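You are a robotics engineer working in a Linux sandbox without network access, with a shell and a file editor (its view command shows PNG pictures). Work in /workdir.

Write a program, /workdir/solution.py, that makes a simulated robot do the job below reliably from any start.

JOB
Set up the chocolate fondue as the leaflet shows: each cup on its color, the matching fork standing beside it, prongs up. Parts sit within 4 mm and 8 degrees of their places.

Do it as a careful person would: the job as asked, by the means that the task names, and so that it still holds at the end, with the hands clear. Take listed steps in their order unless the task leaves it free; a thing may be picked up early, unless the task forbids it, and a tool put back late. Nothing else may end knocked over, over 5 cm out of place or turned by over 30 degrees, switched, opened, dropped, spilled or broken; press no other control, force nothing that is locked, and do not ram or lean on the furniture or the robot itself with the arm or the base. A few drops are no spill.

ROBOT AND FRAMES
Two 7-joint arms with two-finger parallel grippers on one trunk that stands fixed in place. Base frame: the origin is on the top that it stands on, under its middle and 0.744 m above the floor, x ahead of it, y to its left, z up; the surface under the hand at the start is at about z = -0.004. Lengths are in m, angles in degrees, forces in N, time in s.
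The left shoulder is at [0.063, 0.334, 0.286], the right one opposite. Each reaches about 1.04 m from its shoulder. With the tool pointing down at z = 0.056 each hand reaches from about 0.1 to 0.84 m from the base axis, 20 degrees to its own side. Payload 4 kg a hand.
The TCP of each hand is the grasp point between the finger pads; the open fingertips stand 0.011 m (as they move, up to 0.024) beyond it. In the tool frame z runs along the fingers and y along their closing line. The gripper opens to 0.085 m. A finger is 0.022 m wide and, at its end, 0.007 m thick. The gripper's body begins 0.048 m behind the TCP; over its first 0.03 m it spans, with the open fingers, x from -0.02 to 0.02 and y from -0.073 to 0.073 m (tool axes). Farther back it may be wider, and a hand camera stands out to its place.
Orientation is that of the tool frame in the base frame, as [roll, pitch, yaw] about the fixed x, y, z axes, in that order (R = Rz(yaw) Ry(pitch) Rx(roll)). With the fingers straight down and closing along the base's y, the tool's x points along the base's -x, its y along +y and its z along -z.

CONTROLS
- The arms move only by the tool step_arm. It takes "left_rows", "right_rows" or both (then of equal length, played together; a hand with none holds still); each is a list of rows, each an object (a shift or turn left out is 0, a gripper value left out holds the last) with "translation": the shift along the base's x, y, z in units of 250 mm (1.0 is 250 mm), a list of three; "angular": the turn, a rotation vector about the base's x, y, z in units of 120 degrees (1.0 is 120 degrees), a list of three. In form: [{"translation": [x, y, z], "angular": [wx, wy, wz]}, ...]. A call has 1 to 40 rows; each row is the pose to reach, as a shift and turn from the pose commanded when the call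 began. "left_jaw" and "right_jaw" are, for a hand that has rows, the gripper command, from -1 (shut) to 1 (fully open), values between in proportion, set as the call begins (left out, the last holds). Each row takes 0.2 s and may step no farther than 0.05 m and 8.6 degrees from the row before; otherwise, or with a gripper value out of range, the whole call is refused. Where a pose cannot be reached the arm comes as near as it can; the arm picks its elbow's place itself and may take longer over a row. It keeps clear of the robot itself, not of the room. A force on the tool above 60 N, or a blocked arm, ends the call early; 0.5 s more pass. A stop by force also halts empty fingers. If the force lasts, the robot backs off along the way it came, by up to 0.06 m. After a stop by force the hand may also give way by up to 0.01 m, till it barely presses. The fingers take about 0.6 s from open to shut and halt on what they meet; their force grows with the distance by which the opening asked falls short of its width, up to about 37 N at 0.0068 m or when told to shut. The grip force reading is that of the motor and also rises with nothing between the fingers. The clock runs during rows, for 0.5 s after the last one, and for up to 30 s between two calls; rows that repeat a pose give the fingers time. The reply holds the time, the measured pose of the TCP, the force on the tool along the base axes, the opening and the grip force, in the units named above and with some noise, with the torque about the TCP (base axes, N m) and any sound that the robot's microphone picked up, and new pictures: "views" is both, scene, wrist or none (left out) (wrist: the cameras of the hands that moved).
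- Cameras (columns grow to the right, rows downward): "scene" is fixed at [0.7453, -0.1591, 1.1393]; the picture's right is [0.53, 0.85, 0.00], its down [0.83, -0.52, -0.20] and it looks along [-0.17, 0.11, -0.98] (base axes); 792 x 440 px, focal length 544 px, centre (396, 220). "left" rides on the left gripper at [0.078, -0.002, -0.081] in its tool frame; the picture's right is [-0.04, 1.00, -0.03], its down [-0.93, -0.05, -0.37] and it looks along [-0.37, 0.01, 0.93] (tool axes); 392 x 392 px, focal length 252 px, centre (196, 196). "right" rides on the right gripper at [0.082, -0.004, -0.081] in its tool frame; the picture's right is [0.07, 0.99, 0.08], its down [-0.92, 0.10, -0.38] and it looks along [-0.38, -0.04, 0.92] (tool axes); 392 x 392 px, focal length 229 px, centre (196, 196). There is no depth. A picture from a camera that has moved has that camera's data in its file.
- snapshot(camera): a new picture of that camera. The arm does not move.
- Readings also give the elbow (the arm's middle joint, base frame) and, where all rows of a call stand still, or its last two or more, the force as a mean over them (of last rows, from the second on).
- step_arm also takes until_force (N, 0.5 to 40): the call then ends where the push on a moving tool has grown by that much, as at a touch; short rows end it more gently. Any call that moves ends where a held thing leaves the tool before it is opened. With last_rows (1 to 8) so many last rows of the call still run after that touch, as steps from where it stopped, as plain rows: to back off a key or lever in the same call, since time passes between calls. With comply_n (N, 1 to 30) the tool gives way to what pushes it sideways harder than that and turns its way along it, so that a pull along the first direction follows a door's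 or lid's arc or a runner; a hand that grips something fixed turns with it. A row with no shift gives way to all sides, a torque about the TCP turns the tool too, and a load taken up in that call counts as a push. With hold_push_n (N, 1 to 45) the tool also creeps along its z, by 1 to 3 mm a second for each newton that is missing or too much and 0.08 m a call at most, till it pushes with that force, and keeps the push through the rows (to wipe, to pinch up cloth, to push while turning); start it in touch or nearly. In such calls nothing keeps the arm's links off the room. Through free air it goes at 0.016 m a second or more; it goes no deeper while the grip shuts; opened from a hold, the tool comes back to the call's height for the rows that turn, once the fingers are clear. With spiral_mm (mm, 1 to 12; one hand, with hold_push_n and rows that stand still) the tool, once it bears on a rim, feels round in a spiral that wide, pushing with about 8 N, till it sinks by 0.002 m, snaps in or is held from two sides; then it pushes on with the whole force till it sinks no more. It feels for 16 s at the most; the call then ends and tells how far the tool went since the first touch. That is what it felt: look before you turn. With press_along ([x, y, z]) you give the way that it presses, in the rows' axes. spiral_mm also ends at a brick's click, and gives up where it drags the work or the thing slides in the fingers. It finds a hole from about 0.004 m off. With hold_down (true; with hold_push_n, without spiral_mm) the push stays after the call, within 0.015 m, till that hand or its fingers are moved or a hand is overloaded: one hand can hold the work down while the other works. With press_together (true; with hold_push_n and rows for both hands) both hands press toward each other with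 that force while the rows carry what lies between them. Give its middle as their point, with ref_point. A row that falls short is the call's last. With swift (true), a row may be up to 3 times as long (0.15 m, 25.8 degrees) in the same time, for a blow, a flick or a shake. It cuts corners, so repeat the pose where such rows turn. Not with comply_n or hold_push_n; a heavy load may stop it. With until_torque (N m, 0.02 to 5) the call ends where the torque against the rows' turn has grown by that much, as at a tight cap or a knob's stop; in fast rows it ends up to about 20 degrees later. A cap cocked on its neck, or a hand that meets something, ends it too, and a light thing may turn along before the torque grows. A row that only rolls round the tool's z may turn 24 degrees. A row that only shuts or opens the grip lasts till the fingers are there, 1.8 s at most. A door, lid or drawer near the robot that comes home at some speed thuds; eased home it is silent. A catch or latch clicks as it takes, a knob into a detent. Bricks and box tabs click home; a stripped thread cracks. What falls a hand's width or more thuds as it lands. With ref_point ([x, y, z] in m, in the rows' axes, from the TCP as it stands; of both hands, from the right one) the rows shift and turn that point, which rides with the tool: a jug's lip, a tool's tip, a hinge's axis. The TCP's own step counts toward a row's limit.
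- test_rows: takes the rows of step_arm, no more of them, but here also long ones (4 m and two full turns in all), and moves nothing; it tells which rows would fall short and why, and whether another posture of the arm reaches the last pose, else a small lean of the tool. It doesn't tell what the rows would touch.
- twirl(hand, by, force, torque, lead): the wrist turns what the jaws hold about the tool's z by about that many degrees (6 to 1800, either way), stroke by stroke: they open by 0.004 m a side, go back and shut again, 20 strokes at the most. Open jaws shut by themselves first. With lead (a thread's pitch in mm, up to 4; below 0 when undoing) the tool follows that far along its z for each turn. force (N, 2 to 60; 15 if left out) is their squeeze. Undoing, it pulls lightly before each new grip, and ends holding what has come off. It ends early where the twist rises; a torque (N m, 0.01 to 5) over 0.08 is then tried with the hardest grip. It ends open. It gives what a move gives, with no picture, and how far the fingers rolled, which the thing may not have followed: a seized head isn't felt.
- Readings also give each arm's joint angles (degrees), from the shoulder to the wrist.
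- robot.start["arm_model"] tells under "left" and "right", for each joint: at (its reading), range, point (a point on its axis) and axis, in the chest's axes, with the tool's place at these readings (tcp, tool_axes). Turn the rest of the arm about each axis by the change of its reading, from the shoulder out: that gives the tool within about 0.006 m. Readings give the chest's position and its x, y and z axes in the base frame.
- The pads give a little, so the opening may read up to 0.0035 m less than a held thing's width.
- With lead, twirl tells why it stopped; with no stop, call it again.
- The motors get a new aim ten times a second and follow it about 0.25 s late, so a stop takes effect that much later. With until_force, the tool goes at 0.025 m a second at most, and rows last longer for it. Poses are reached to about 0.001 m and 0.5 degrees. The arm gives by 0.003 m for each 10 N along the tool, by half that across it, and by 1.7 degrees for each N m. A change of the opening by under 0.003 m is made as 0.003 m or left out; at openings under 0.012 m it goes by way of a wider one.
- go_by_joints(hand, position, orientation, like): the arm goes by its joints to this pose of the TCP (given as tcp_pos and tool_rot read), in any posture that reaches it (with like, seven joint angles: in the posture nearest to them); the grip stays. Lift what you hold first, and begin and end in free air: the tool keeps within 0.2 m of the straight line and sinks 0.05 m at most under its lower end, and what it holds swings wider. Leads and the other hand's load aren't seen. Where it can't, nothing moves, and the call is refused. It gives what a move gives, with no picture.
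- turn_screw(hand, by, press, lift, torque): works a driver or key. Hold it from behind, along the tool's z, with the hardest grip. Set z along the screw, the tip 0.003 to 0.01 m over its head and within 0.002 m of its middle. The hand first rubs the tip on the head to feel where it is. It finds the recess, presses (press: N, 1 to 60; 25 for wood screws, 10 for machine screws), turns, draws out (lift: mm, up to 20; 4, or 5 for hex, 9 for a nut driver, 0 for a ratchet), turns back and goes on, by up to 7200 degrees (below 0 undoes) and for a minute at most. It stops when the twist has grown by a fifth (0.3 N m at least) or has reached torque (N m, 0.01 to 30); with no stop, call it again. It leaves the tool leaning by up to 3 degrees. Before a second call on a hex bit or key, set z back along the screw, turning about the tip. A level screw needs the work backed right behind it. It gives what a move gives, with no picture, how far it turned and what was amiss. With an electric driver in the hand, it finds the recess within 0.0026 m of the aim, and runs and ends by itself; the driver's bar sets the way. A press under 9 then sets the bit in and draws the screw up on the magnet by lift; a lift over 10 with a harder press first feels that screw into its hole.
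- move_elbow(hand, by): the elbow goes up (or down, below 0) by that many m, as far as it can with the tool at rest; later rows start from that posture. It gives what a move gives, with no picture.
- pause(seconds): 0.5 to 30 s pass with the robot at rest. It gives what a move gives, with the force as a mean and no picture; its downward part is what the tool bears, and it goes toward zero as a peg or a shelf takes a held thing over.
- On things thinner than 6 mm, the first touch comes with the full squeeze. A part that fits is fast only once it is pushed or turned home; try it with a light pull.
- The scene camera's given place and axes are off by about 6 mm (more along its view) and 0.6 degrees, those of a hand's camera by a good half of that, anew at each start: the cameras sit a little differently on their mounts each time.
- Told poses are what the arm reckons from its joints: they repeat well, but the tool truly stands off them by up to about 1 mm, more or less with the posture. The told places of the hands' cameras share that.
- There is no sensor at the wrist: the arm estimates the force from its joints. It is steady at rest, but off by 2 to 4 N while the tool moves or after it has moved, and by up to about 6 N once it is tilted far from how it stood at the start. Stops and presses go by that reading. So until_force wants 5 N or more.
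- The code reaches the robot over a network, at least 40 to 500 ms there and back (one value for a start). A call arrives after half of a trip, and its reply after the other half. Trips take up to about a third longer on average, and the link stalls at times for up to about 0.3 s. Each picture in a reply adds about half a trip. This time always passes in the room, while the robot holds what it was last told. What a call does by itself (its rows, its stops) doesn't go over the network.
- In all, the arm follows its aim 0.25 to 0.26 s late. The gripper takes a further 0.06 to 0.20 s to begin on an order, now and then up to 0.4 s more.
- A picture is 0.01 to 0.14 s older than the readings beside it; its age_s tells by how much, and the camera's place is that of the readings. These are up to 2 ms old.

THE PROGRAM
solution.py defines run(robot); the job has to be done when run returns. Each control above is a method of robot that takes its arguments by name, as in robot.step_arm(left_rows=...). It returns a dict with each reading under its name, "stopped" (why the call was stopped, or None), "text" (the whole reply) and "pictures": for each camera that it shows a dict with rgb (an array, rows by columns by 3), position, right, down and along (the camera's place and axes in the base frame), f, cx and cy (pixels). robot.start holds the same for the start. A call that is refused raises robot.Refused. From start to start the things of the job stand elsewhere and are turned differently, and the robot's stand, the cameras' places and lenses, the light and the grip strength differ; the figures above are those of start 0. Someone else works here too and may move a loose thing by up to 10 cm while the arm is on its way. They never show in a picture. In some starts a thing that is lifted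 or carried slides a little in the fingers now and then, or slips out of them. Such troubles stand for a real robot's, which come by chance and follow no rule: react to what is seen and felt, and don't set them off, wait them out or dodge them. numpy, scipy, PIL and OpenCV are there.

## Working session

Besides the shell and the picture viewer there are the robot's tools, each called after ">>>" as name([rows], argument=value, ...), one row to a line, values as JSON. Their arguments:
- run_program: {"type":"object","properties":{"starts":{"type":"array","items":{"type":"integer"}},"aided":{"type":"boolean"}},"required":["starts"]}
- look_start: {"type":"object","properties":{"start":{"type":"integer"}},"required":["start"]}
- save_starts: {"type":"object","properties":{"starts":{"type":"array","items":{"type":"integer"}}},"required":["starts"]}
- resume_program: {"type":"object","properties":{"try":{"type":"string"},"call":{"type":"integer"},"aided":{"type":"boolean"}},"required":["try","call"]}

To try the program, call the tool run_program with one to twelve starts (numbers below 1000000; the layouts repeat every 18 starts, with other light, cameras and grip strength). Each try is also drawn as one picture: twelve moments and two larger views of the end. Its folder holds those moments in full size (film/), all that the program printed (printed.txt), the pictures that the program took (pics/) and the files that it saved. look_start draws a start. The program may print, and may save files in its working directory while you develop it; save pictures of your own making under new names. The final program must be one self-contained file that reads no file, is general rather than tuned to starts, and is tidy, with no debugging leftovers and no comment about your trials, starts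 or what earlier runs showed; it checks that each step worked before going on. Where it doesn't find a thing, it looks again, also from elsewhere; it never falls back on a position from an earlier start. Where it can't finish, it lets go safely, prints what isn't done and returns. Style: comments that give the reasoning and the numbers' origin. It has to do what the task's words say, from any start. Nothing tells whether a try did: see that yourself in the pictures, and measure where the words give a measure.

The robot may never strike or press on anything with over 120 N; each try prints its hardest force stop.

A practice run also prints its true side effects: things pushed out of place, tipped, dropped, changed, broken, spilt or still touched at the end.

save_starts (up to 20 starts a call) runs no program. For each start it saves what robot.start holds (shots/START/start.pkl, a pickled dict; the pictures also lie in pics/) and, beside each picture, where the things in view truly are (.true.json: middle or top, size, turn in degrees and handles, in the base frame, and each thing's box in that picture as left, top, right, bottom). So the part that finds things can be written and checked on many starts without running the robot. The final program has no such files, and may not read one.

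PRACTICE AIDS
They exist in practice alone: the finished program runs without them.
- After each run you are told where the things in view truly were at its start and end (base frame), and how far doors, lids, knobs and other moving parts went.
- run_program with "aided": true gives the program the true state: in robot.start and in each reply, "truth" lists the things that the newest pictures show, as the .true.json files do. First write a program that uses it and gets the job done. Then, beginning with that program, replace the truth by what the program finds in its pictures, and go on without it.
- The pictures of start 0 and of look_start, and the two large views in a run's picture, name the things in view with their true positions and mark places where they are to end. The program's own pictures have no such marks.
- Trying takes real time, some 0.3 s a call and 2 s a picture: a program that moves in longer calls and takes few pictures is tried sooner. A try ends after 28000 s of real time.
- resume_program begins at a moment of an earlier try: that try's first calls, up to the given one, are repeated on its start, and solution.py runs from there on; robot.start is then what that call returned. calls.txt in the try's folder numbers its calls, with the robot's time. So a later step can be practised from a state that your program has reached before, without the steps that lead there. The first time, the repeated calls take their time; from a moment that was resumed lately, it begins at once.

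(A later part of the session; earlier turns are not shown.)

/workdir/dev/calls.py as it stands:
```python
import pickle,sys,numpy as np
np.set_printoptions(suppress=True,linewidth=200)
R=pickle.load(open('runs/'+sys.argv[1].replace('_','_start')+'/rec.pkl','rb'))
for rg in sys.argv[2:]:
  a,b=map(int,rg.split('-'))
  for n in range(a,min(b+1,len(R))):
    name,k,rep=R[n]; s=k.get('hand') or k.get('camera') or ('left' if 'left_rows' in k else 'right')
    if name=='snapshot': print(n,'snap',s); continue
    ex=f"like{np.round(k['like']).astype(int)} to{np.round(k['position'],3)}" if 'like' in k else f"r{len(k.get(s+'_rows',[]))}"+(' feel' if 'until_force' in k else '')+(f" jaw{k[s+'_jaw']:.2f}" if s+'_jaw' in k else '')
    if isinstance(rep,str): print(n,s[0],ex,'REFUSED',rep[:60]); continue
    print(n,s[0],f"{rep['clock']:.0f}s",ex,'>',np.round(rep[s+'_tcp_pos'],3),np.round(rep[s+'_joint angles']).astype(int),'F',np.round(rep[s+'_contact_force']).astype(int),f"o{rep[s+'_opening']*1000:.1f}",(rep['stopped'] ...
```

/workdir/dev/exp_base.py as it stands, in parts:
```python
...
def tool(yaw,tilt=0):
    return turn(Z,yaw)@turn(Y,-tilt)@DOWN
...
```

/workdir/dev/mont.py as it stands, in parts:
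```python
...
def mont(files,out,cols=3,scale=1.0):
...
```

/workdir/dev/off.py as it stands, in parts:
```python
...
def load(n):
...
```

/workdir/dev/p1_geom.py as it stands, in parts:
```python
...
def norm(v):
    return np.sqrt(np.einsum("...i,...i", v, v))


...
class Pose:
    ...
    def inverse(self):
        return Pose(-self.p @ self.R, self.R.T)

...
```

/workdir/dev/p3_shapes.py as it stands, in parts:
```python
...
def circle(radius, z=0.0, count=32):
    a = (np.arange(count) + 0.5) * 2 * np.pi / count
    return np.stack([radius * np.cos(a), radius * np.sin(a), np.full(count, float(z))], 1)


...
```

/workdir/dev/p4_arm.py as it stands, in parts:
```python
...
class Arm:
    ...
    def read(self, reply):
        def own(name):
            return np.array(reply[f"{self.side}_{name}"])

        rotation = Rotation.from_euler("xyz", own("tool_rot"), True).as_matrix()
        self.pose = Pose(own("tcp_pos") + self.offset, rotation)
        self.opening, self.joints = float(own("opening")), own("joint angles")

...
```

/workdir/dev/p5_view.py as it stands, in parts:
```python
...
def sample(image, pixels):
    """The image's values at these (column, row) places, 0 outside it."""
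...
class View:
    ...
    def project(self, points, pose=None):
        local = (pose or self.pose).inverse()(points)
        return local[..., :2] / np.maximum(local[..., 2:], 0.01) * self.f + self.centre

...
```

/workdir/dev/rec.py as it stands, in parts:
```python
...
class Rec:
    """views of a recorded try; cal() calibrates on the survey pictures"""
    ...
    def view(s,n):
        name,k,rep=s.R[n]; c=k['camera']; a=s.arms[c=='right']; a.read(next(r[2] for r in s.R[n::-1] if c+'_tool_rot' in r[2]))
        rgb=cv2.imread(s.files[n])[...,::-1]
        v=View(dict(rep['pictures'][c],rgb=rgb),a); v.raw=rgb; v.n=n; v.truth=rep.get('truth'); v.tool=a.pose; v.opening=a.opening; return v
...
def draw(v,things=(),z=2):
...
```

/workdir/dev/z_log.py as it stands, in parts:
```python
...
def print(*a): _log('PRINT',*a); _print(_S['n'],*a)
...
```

```bash
cd /workdir && python3 dev/calls.py 015_39 341-358 | cut -c1-170; python3 dev/calls.py 015_40 297-309| cut -c1-170; python3 -c "
import pickle; s=pickle.load(open('shots/0/start.pkl','rb')); print(s['arm_model']['right']['range'])"
```

```text
341 r 740s r3 > [ 0.38  -0.469  0.089] [-20  31   1 113   4  46  15] F [ 0  1 -1] o25.2 
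342 r 742s r1 jaw-0.41 > [ 0.381 -0.469  0.089] [-20  31   1 113   4  46  16] F [-1  1  0] o25.2 
343 r 745s like[-15  52   0  83   9  85   9] to[ 0.395 -0.47   0.088] > [ 0.395 -0.47   0.088] [-15  52   1  83   8  84  10] F [-1  0  0] o25.2 
344 snap right
345 r 747s r1 > [ 0.395 -0.47   0.061] [-15  55   1  83   8  82   9] F [-1 -1  0] o25.2 
346 r 751s r17 feel > [ 0.395 -0.47   0.028] [-15  58   1  83   8  78   9] F [-2  0  0] o25.2 
347 r 753s r1 jaw-1.00 > [ 0.395 -0.47   0.028] [-15  58   1  83   8  78   9] F [0 1 0] o11.3 
348 r 754s r2 > [ 0.394 -0.47   0.058] [-15  55   1  84   8  81   9] F [-1  0 -1] o11.3 
349 r 757s r5 > [ 0.395 -0.47   0.254] [-15  39   1  74   9 106  13] F [ 0  0 -1] o11.3 
350 r 761s like[-38   1 -52 100 -37  56  28] to[ 0.458 -0.072  0.422] > [ 0.457 -0.071  0.422] [-34   3 -48  99 -36  56  28] F [-2 -1  0] o11.3 
351 r 766s like[ -60  -36 -102  124  -82    8   42] to[0.401 0.057 0.253] > [0.401 0.056 0.253] [ -63  -34 -104  123  -84    8   47] F [ 0 -1  2] o11.3 
352 r 770s r3 > [0.401 0.057 0.142] [ -86  -39 -136  130  -17  -21  -26] F [0 0 3] o11.3 
353 snap right
354 r 773s r2 > [0.4   0.058 0.102] [ -89  -45 -141  131  -16  -27  -30] F [ 0 -1  1] o11.3 
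355 r 776s r13 feel > [0.402 0.058 0.081] [ -91  -48 -144  130  -16  -30  -31] F [1 0 1] o11.3 
356 r 778s r1 jaw-0.41 > [0.402 0.058 0.081] [ -91  -48 -144  130  -16  -30  -31] F [1 0 1] o25.2 
357 r 779s r3 > [0.4   0.058 0.142] [ -86  -39 -136  130  -16  -20  -26] F [1 0 0] o25.2 
358 snap right
297 r 586s r3 > [ 0.461 -0.46   0.055] [ -5  33  23 131 -94  18 -72] F [0 0 3] o10.9 
298 r 589s r8 > [ 0.461 -0.46   0.34 ] [  51    1   76  104   -9   57 -158] F [0 0 1] o10.9 
299 r 598s like[ 28  39   3 103 -50 -19 -26] to[ 0.706 -0.096  0.182] > [ 0.706 -0.096  0.182] [ 31  38   5 104 -54 -18 -24] F [-1  1  2] o10.9 
300 r 602s like[ 22  48 -40 103 -53 -61  23] to[0.646 0.07  0.228] > [0.646 0.07  0.229] [ 25  47 -37 102 -54 -60  22] F [0 2 2] o10.9 
301 r 605s like[  16   55  -81  103  -57 -101   70] to[0.57  0.069 0.34 ] > [0.569 0.069 0.34 ] [ 18  54 -76 102 -58 -98  68] F [-2  3  1] o10.9 
302 r 607s r6 > [0.57  0.069 0.126] [  24   76  -60  107  -40 -103   48] F [-1  2  2] o10.9 
303 snap right
304 r 608s r2 > [0.57  0.07  0.088] [  25   80  -57  106  -37 -103   45] F [-1  2  2] o10.9 
305 r 612s r13 feel > [0.57  0.07  0.065] [  26   82  -55  104  -36 -103   44] F [-2  3  7] o10.9 
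306 r 614s r1 jaw-0.55 > [0.57  0.07  0.065] [  26   82  -55  104  -36 -103   44] F [-1  3  3] o18.8 
307 r 615s r3 > [0.57  0.068 0.123] [  24   76  -59  107  -41 -102   48] F [ 0  3 -1] o18.8 
308 snap right
309 r 617s r1 jaw-0.41 > [0.57  0.069 0.123] [  24   76  -59  107  -41 -102   47] F [ 0  2 -1] o24.9 
[[-175.0, 175.0], [-126.0, 126.0], [-175.0, 175.0], [2.0, 145.0], [-175.0, 175.0], [-117.0, 117.0], [-175.0, 175.0]]
```

```bash
cd /workdir && awk '$1>=220 && $1<=226 || $1>=259 && $1<=297' runs/015_start43/log.txt | cut -c1-150; python3 dev/calls.py 015_43 268-275 | cut -c1-200; cat > /tmp/t.py <<'E'
exec(open('dev/rec.py').read())
r=Rec('015_43'); ims=[]
for n in (213,222,229,234,257):
    v=r.view(n); ims.append(draw(v,[],2)[200:784,200:590]); print(n,[(v.tool.inverse()(t['centre'])*1000).round(1) for t in v.truth if 'post' in t['name'] and norm(v.tool.p-t['centre'])<.03])
mont(ims,'/tmp/m.png',5,.9)
E
python3 /tmp/t.py
```

```text
 222   399   fit take 0.70 v1 [-4.9 -0.3  0. ] [ 0.  0. -0.]
 222   399     post err[-5.  -0.2 -0.6] tilt 0/0 yaw 0/125
 224   404   feel left 0.1 [0. 0.]
 225   405   shut 0.0109
 226   406   took 0.0109
 259   445   feel left 7.2 [-0.1  0.6]
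 260   446   feel left 7.0 [0. 0.]
 263   449   fit inspect 0.60 v1 [ 0.1 -0.5 -0.2] [ 0.4  0.1 -0. ]
 263   449     post err[ 0.3 -0.1 -0.1] tilt 0/0 yaw -49/75
 263   449   inspect post True 0.07
 263   449 TAKE post left [0.552 0.349 0.036] tilt 0
 266   453   fit take 0.64 v1 [ 0.2 -0.2 -0. ] [ 0.  0. -0.]
 266   453     post err[ 0.3  0.3 -0.7] tilt 0/0 yaw -0/-124
 268   458   feel left -0.2 [ 0.  -0.3]
 269   459   shut 0.0109
 270   460   took 0.0109
 272   464 STOPPED go_by_joints stopped (left hand): the held thing left the tool; the commanded pose is now the measured one
 274   466 PRINT post: stopped (left hand): the held thing left the tool; the commanded pose is now the measured one
 297   501 FIND_BOARD
 297   501   fit fit_board 0.88 v5 [-0.3 -0.1  0. ] [0. 0. 0.]
 297   501   fit fit_board 0.88 v5 [ 0. -0.  0.] [0. 0. 0.]
 297   501   fit fit_board 0.85 v5 [-5.8  7.1  0. ] [ 0.   0.  -1.1]
 297   501   fit fit_board 0.88 v5 [-0. -0.  0.] [0. 0. 0.]
 297   501   find rest [0.66, 0.35, 0.25] [0.418 0.392 0.009]
 297   501   find pot [0.84, 0.38, 0.38] [0.445 0.266 0.026]
 297   501   find red fork [0.87, 0.66, 0.66] [ 0.469 -0.392  0.002]
 297   501   find orange fork [0.88, 0.67, 0.62] [ 0.389 -0.268  0.002]
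 297   501   find yellow fork [0.8, 0.63, 0.61] [ 0.465 -0.472  0.   ]
 297   501   find green fork [0.87, 0.67, 0.66] [ 0.471 -0.352  0.004]
 297   501   find blue fork [0.92, 0.71, 0.69] [ 0.467 -0.432  0.002]
 297   501   find purple fork [0.75, 0.58, 0.55] [ 0.376 -0.309  0.003]
 297   501   find post [0.28, 0.27, 0.21, 0.2, 0.2, 0.2] [0.23  0.229 0.037]
 297   501   find tray [0.55, 0.52, 0.48] [ 0.491 -0.367 -0.001]
 297   501   tray 0.77 [0.15  0.119 0.   ] [ 0.485 -0.373 -0.006]
 297   501   find tray [0.55, 0.44, 0.43] [ 0.492  0.322 -0.001]
 297   501   tray 0.89 [0.144 0.108 0.   ] [ 0.494  0.318 -0.006]
 297   501   find block [0.82, 0.47, 0.46] [0.536 0.372 0.007]
 297   501   fit set_on_floor 0.69 v10 [-0. -0.  0.] [0. 0. 0.]
 297   501     rest err[-0.1  0.5 -0.5] tilt 0/0 yaw 76/-104
 297   501   fit set_on_floor 0.84 v10 [-0. -0.  0.] [ 0.  0. -0.]
 297   501   fit set_on_floor 0.79 v10 [ 0. -0.  0.] [ 0.   0.  -0.2]
 297   501     pot err[-0.1  0.2  0.1] tilt 0/0 yaw -129/-128
 297   501   fit set_on_floor 0.88 v10 [0.  0.1 0. ] [0.  0.  0.2]
 297   501   fit set_on_floor 0.87 v10 [-0.  0.  0.] [ 0.  -0.  -0.3]
 297   501     red fork err[ 0.2  0.3 -0.2] tilt 90/90 yaw 177/-93
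 297   501   fit set_on_floor 0.85 v10 [ 0. -0.  0.] [ 0. -0.  0.]
 297   501   fit set_on_floor 0.83 v10 [-0. -0.  0.] [0.  0.  0.1]
 297   501     orange fork err[ 0.6  0.1 -0.2] tilt 90/90 yaw -3/87
 297   501   fit set_on_floor 0.70 v10 [0.2 0.9 0. ] [-0.   0.   0.6]
 297   501   fit set_on_floor 0.72 v10 [ 0.1 -0.1  0. ] [ 0.  -0.  -0.1]
 297   501     yellow fork err[-0.2 -0.3 -0.2] tilt 90/90 yaw 178/-93
 297   501   fit set_on_floor 0.87 v10 [ 0. -0.  0.] [-0.   0.  -0.4]
 297   501   fit set_on_floor 0.83 v10 [-0.  0.  0.] [-0.  -0.  -0.1]
 297   501     green fork 
 297   501   fit set_on_floor 0.92 v10 [0.1 0.2 0. ] [0.  0.  0.1]
 297   501   fit set_on_floor 0.86 v10 [-0.  0.  0.] [ 0.   0.  -0.1]
 297   501     blue fork 
 297   501   fit set_on_floor 0.75 v10 [-0.2  0.1  0. ] [-0.  -0.   0.5]
 297   501   fit set_on_floor 0.78 v10 [ 0.1 -0.1  0. ] [ 0.   0.  -0.5]
 297   501     purple fork 
 297   501 PRINT post: it is not to be found
268 l 458s r17 feel > [0.552 0.349 0.072] [-2 40  1 95  0 44  3] F [ 0 -1  1] o26.9 
269 l 459s r1 jaw-1.00 > [0.552 0.349 0.072] [-2 40  1 95  0 44  3] F [ 0 -1  1] o10.9 
270 l 460s r3 > [0.552 0.349 0.102] [-2 38  1 94  0 49  3] F [0 0 1] o10.9 
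271 l 461s r1 > [0.552 0.35  0.118] [-2 36  1 93  0 51  3] F [1 0 1] o10.9 
272 l 464s like[ 44  44   0  74   0  63 -10] to[ 0.467 -0.07   0.135] > [ 0.504 -0.01   0.133] [37 42  0 77  0 61 -8] F [-3 -3  0] o0.0 e held thing left the tool; the commanded pose is now the measur
273 l 465s r1 jaw-0.37 > [ 0.509 -0.003  0.134] [36 42  0 77  0 61 -8] F [0 0 0] o26.9 
274 l 466s r3 > [ 0.508 -0.003  0.193] [36 39  0 72  0 69 -8] F [2 2 0] o26.9 
275 l 468s r1 jaw1.00 > [ 0.508 -0.003  0.193] [36 39  0 72  0 69 -8] F [2 2 0] o85.3 Traceback (most recent call last):
  File "/tmp/t.py", line 4, in <module>
    v=r.view(n); ims.append(draw(v,[],2)[200:784,200:590]); print(n,[(v.tool.inverse()(t['centre'])*1000).round(1) for t in v.truth if 'post' in t['name'] and norm(v.tool.p-t['centre'])<.03])
  File "<string>", line 12, in view
KeyError: 'camera'
```

View /tmp/m.png

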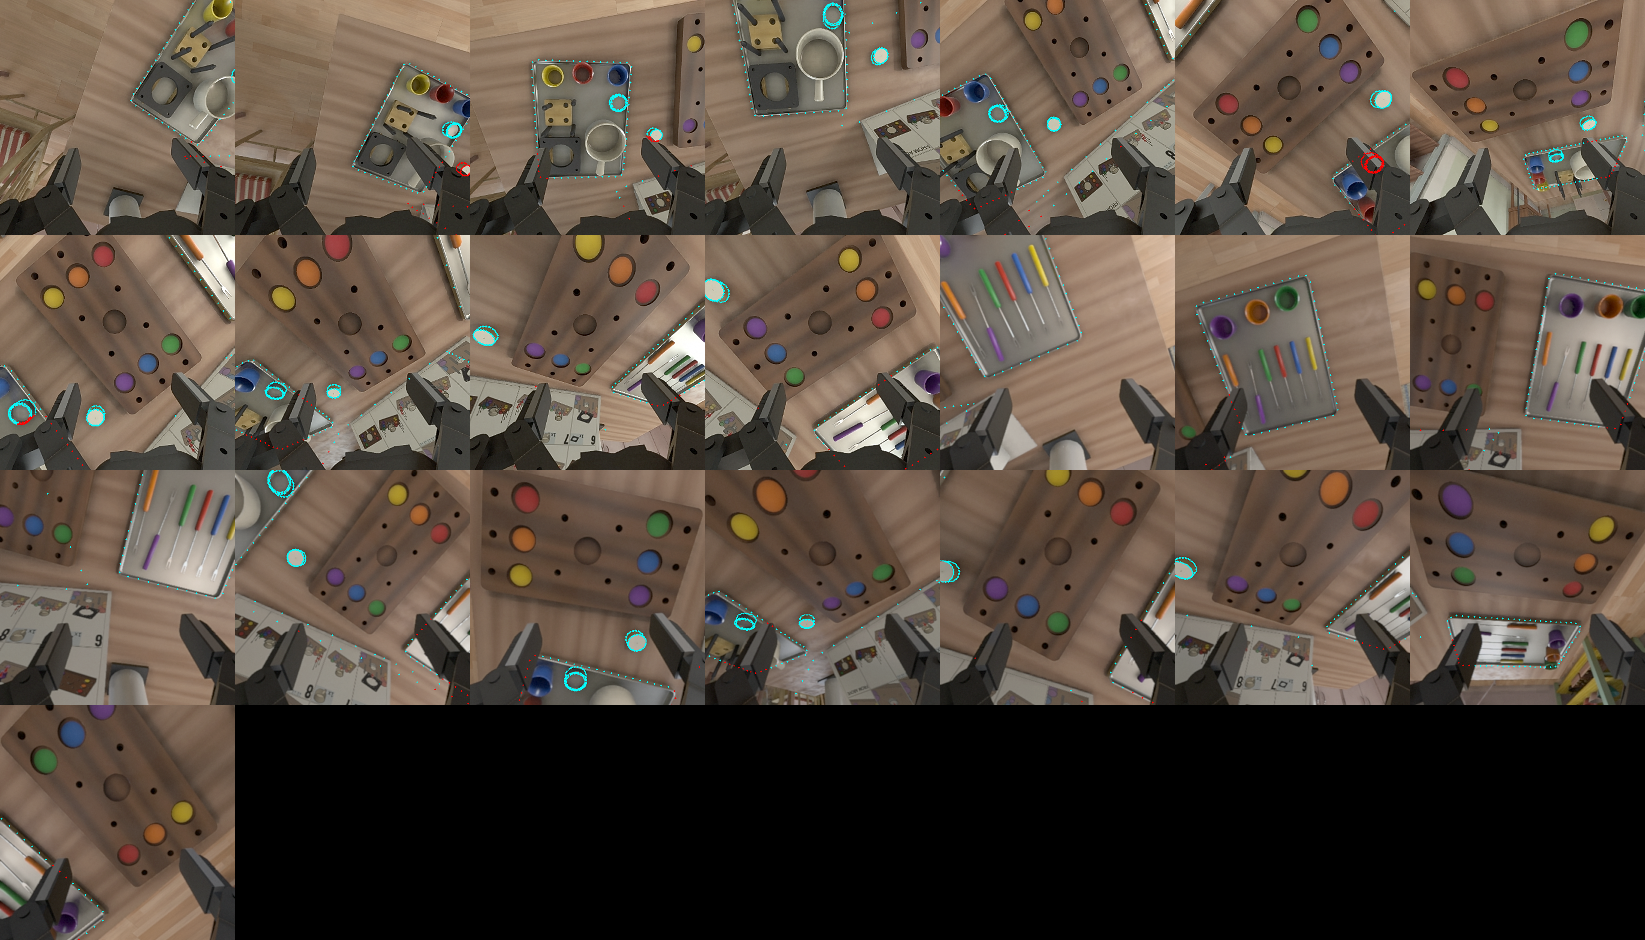

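```bash
cd /workdir && cat > dev/odd.py <<'E'
"""anomalies in the logs of a run"""
import sys,re,glob,pickle,numpy as np
for d in sorted(glob.glob(f'runs/{sys.argv[1]}_start*')):
    if sys.argv[2:] and d.split('start')[1] not in sys.argv[2:]: continue
    print('==',d); cur=''; out=[]; feels=0; pf=''
    for l in open(d+'/log.txt'):
        w=l.split()
        if 'TAKE' in l or 'ALIGN' in l:
            if feels>2: out.append(f'{cur} feels{feels}')
            cur=w[0]+' '+re.sub(r' (left|right).*','',' '.join(w[3:])); feels=0
        if 'feel left' in l: feels+=1
        if len(w)>3 and w[2]=='fit':
            pf=w[3]
            if pf in('take','inspect') and float(w[4])<.45: out.append(f'{w[0]} {pf} share {w[4]}')
        m=re.search(r'err\[(.*?)\] tilt (\d+)/(\d+)',l)
        if m:
            e=np.array(m[1].split(),float)
            if np.linalg.norm(e)>2.5 or abs(int(m[2])-int(m[3]))>3: out.append(f"{w[0]} {pf} {' '.join(w[2:4]) if 'grip' not in l else cur} {e} {m[2]}/{m[3]}")
        if re.search('PRINT|HEARD|STOPPED|REFUSED|False|Traceback|SLOW',l): out.append(re.sub(' +',' ',l.strip())[:110])
    print(' | '.join(out[:40]))
E
python3 dev/odd.py 015 37 38 39 40 43; rm /tmp/m.png; cat > /tmp/t.py <<'E'
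exec(open('dev/rec.py').read())
r=Rec('015_43'); ims=[]
for n in r.shots:
    if 274<n<346:
        v=r.view(n); uv=v.project(np.array([.27,.089,0]))
        if sample(v.free,uv): im=draw(v,[],1); cv2.circle(im,tuple(uv.astype(int).tolist()),45,(0,255,0)); ims.append(im)
mont(ims[:4],'/tmp/m.png',4,1)
E
python3 /tmp/t.py
```

```text
== runs/015_start37
51 set_on_floor yellow cup [-1.8  1.8  0.2] 0/0 | 51 set_on_floor red fork [-1.2  2.2 -0.2] 90/90 | 191 inspect share 0.35 | 206 inspect share 0.37 | 222 inspect share 0.25 | 222 410 inspect post False 0.02 | 245 inspect share 0.33 | 260 inspect share 0.39 | 295 blue fork feels3 | 323 595 PRINT green fork: there is no clear way | 348 659 PRINT green fork: there is no clear way | 373 715 PRINT green fork: there is no clear way | 398 774 PRINT green fork: there is no clear way | 398 774 PRINT not done: green fork | 421 inspect orange cup [-0.7  1.1  2.5] 1/0 | 421 inspect green cup [-0.3  1.6  1.9] 1/0 | 421 inspect share 0.00 | 421 812 inspect holder False 0.13 | 421 inspect share 0.00 | 421 812 inspect tea light False 0.21 | 421 inspect share 0.00 | 421 812 inspect post False 0.12 | 421 inspect share 0.00 | 421 812 inspect post False 0.03 | 421 inspect share 0.00 | 421 812 inspect post False 0.11 | 421 inspect share 0.00 | 421 812 inspect post False 0.1 | 421 inspect share 0.37 | 421 812 inspect red fork False 68.2 | 421 812 inspect orange fork False 25.61 | 421 inspect yellow fork [-0.2  4.1 -2. ] 91/90 | 421 812 inspect yellow fork False 76.62 | 421 812 inspect green fork False 129.09
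== runs/015_start38
87 take share 0.00 | 87 take yellow cup [27.6 50.5  0.8] 0/0 | 87 193 PRINT yellow cup: it is no longer where it was | 341 619 PRINT blue fork: there is no clear way | 366 set_on_floor yellow fork [-0.3 -2.6  0.1] 90/90 | 376 687 PRINT blue fork: there is no clear way | 411 755 PRINT blue fork: there is no clear way | 411 755 PRINT not done: blue fork | 427 inspect share 0.00 | 427 785 inspect holder False 0.22 | 427 inspect share 0.00 | 427 785 inspect tea light False 0.15 | 427 inspect share 0.00 | 427 785 inspect post False 0.59 | 427 inspect share 0.00 | 427 785 inspect post False 0.21 | 427 inspect share 0.00 | 427 785 inspect post False 0.08 | 427 inspect share 0.00 | 427 785 inspect post False 0.59 | 427 785 inspect red fork False 59.84 | 427 785 inspect orange fork False 27.46 | 427 785 inspect yellow fork False 68.05 | 427 785 inspect green fork False 120.51 | 427 785 inspect blue fork False 136.79
== runs/015_start39
230 take post err[-2.9 [-2.9  0.2 -0.4] 0/0 | 243 check_grip 227 post [-1.4  2.5 -0.2] 0/0 | 227 post feels6 | 281 check_grip 272 pot [ 2.3 -0.5  6. ] 2/2 | 272 pot feels4 | 359 785 PRINT green fork: there is no clear way | 360 787 PRINT green fork: there is no clear way | 361 789 PRINT green fork: there is no clear way | 362 791 PRINT green fork: there is no clear way | 362 791 PRINT not done: green fork | 363 793 Traceback (most recent call last):
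== runs/015_start40
209 inspect share 0.39 | 241 inspect share 0.40 | 265 check_grip 256 pot [ 0.6 -0.3  3. ] 0/1 | 309 617 PRINT green fork: there is no clear way | 349 710 PRINT green fork: there is no clear way | 388 798 PRINT green fork: there is no clear way | 427 885 PRINT green fork: there is no clear way | 427 885 PRINT not done: green fork | 452 inspect share 0.00 | 452 943 inspect holder False 0.15 | 452 inspect share 0.00 | 452 943 inspect tea light False 0.67 | 452 inspect share 0.00 | 452 943 inspect post False 0.05 | 452 inspect share 0.00 | 452 943 inspect post False 0.41 | 452 inspect share 0.00 | 452 943 inspect post False 0.04 | 452 inspect share 0.00 | 452 943 inspect post False 0.11 | 452 943 inspect red fork False 54.03 | 452 943 inspect orange fork False 41.3 | 452 inspect share 0.39 | 452 inspect share 0.40 | 452 943 inspect yellow fork False 72.43 | 452 943 inspect green fork False 118.22
== runs/015_start43
94 check_grip 84 yellow cup [-2.   0.2 -2.3] 0/4 | 192 inspect share 0.39 | 195 take post err[-3.2 [-3.2  3.2 -0.7] 0/0 | 203 check_grip 192 post [-3.4  2.5 -1. ] 0/0 | 208 check_grip 192 post [-3.3  1.8 -0. ] 0/1 | 192 post feels5 | 222 take post err[-5. [-5.  -0.2 -0.6] 0/0 | 229 check_grip 219 post [-3.5  3.8  0.5] 0/0 | 234 check_grip 219 post [-3.3  3.7  1.6] 0/1 | 257 check_grip 219 post [-2.4  3.1  0.7] 0/5 | 219 post feels11 | 272 464 STOPPED go_by_joints stopped (left hand): the held thing left the tool; the commanded pose is now the  | 274 466 PRINT post: stopped (left hand): the held thing left the tool; the commanded pose is now the measured  | 297 501 PRINT post: it is not to be found | 321 566 PRINT post: it is not to be found | 345 628 PRINT post: it is not to be found | 345 628 PRINT not done: post | 352 672 inspect rest False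 129.98 | 352 672 inspect pot False 98.51 | 352 672 inspect red fork False 69.75 | 352 672 inspect orange fork False 76.27 | 352 672 inspect yellow fork False 112.29 | 352 672 inspect green fork False 56.28 | 352 672 inspect blue fork False 86.76 | 352 672 inspect purple fork False 66.54
```

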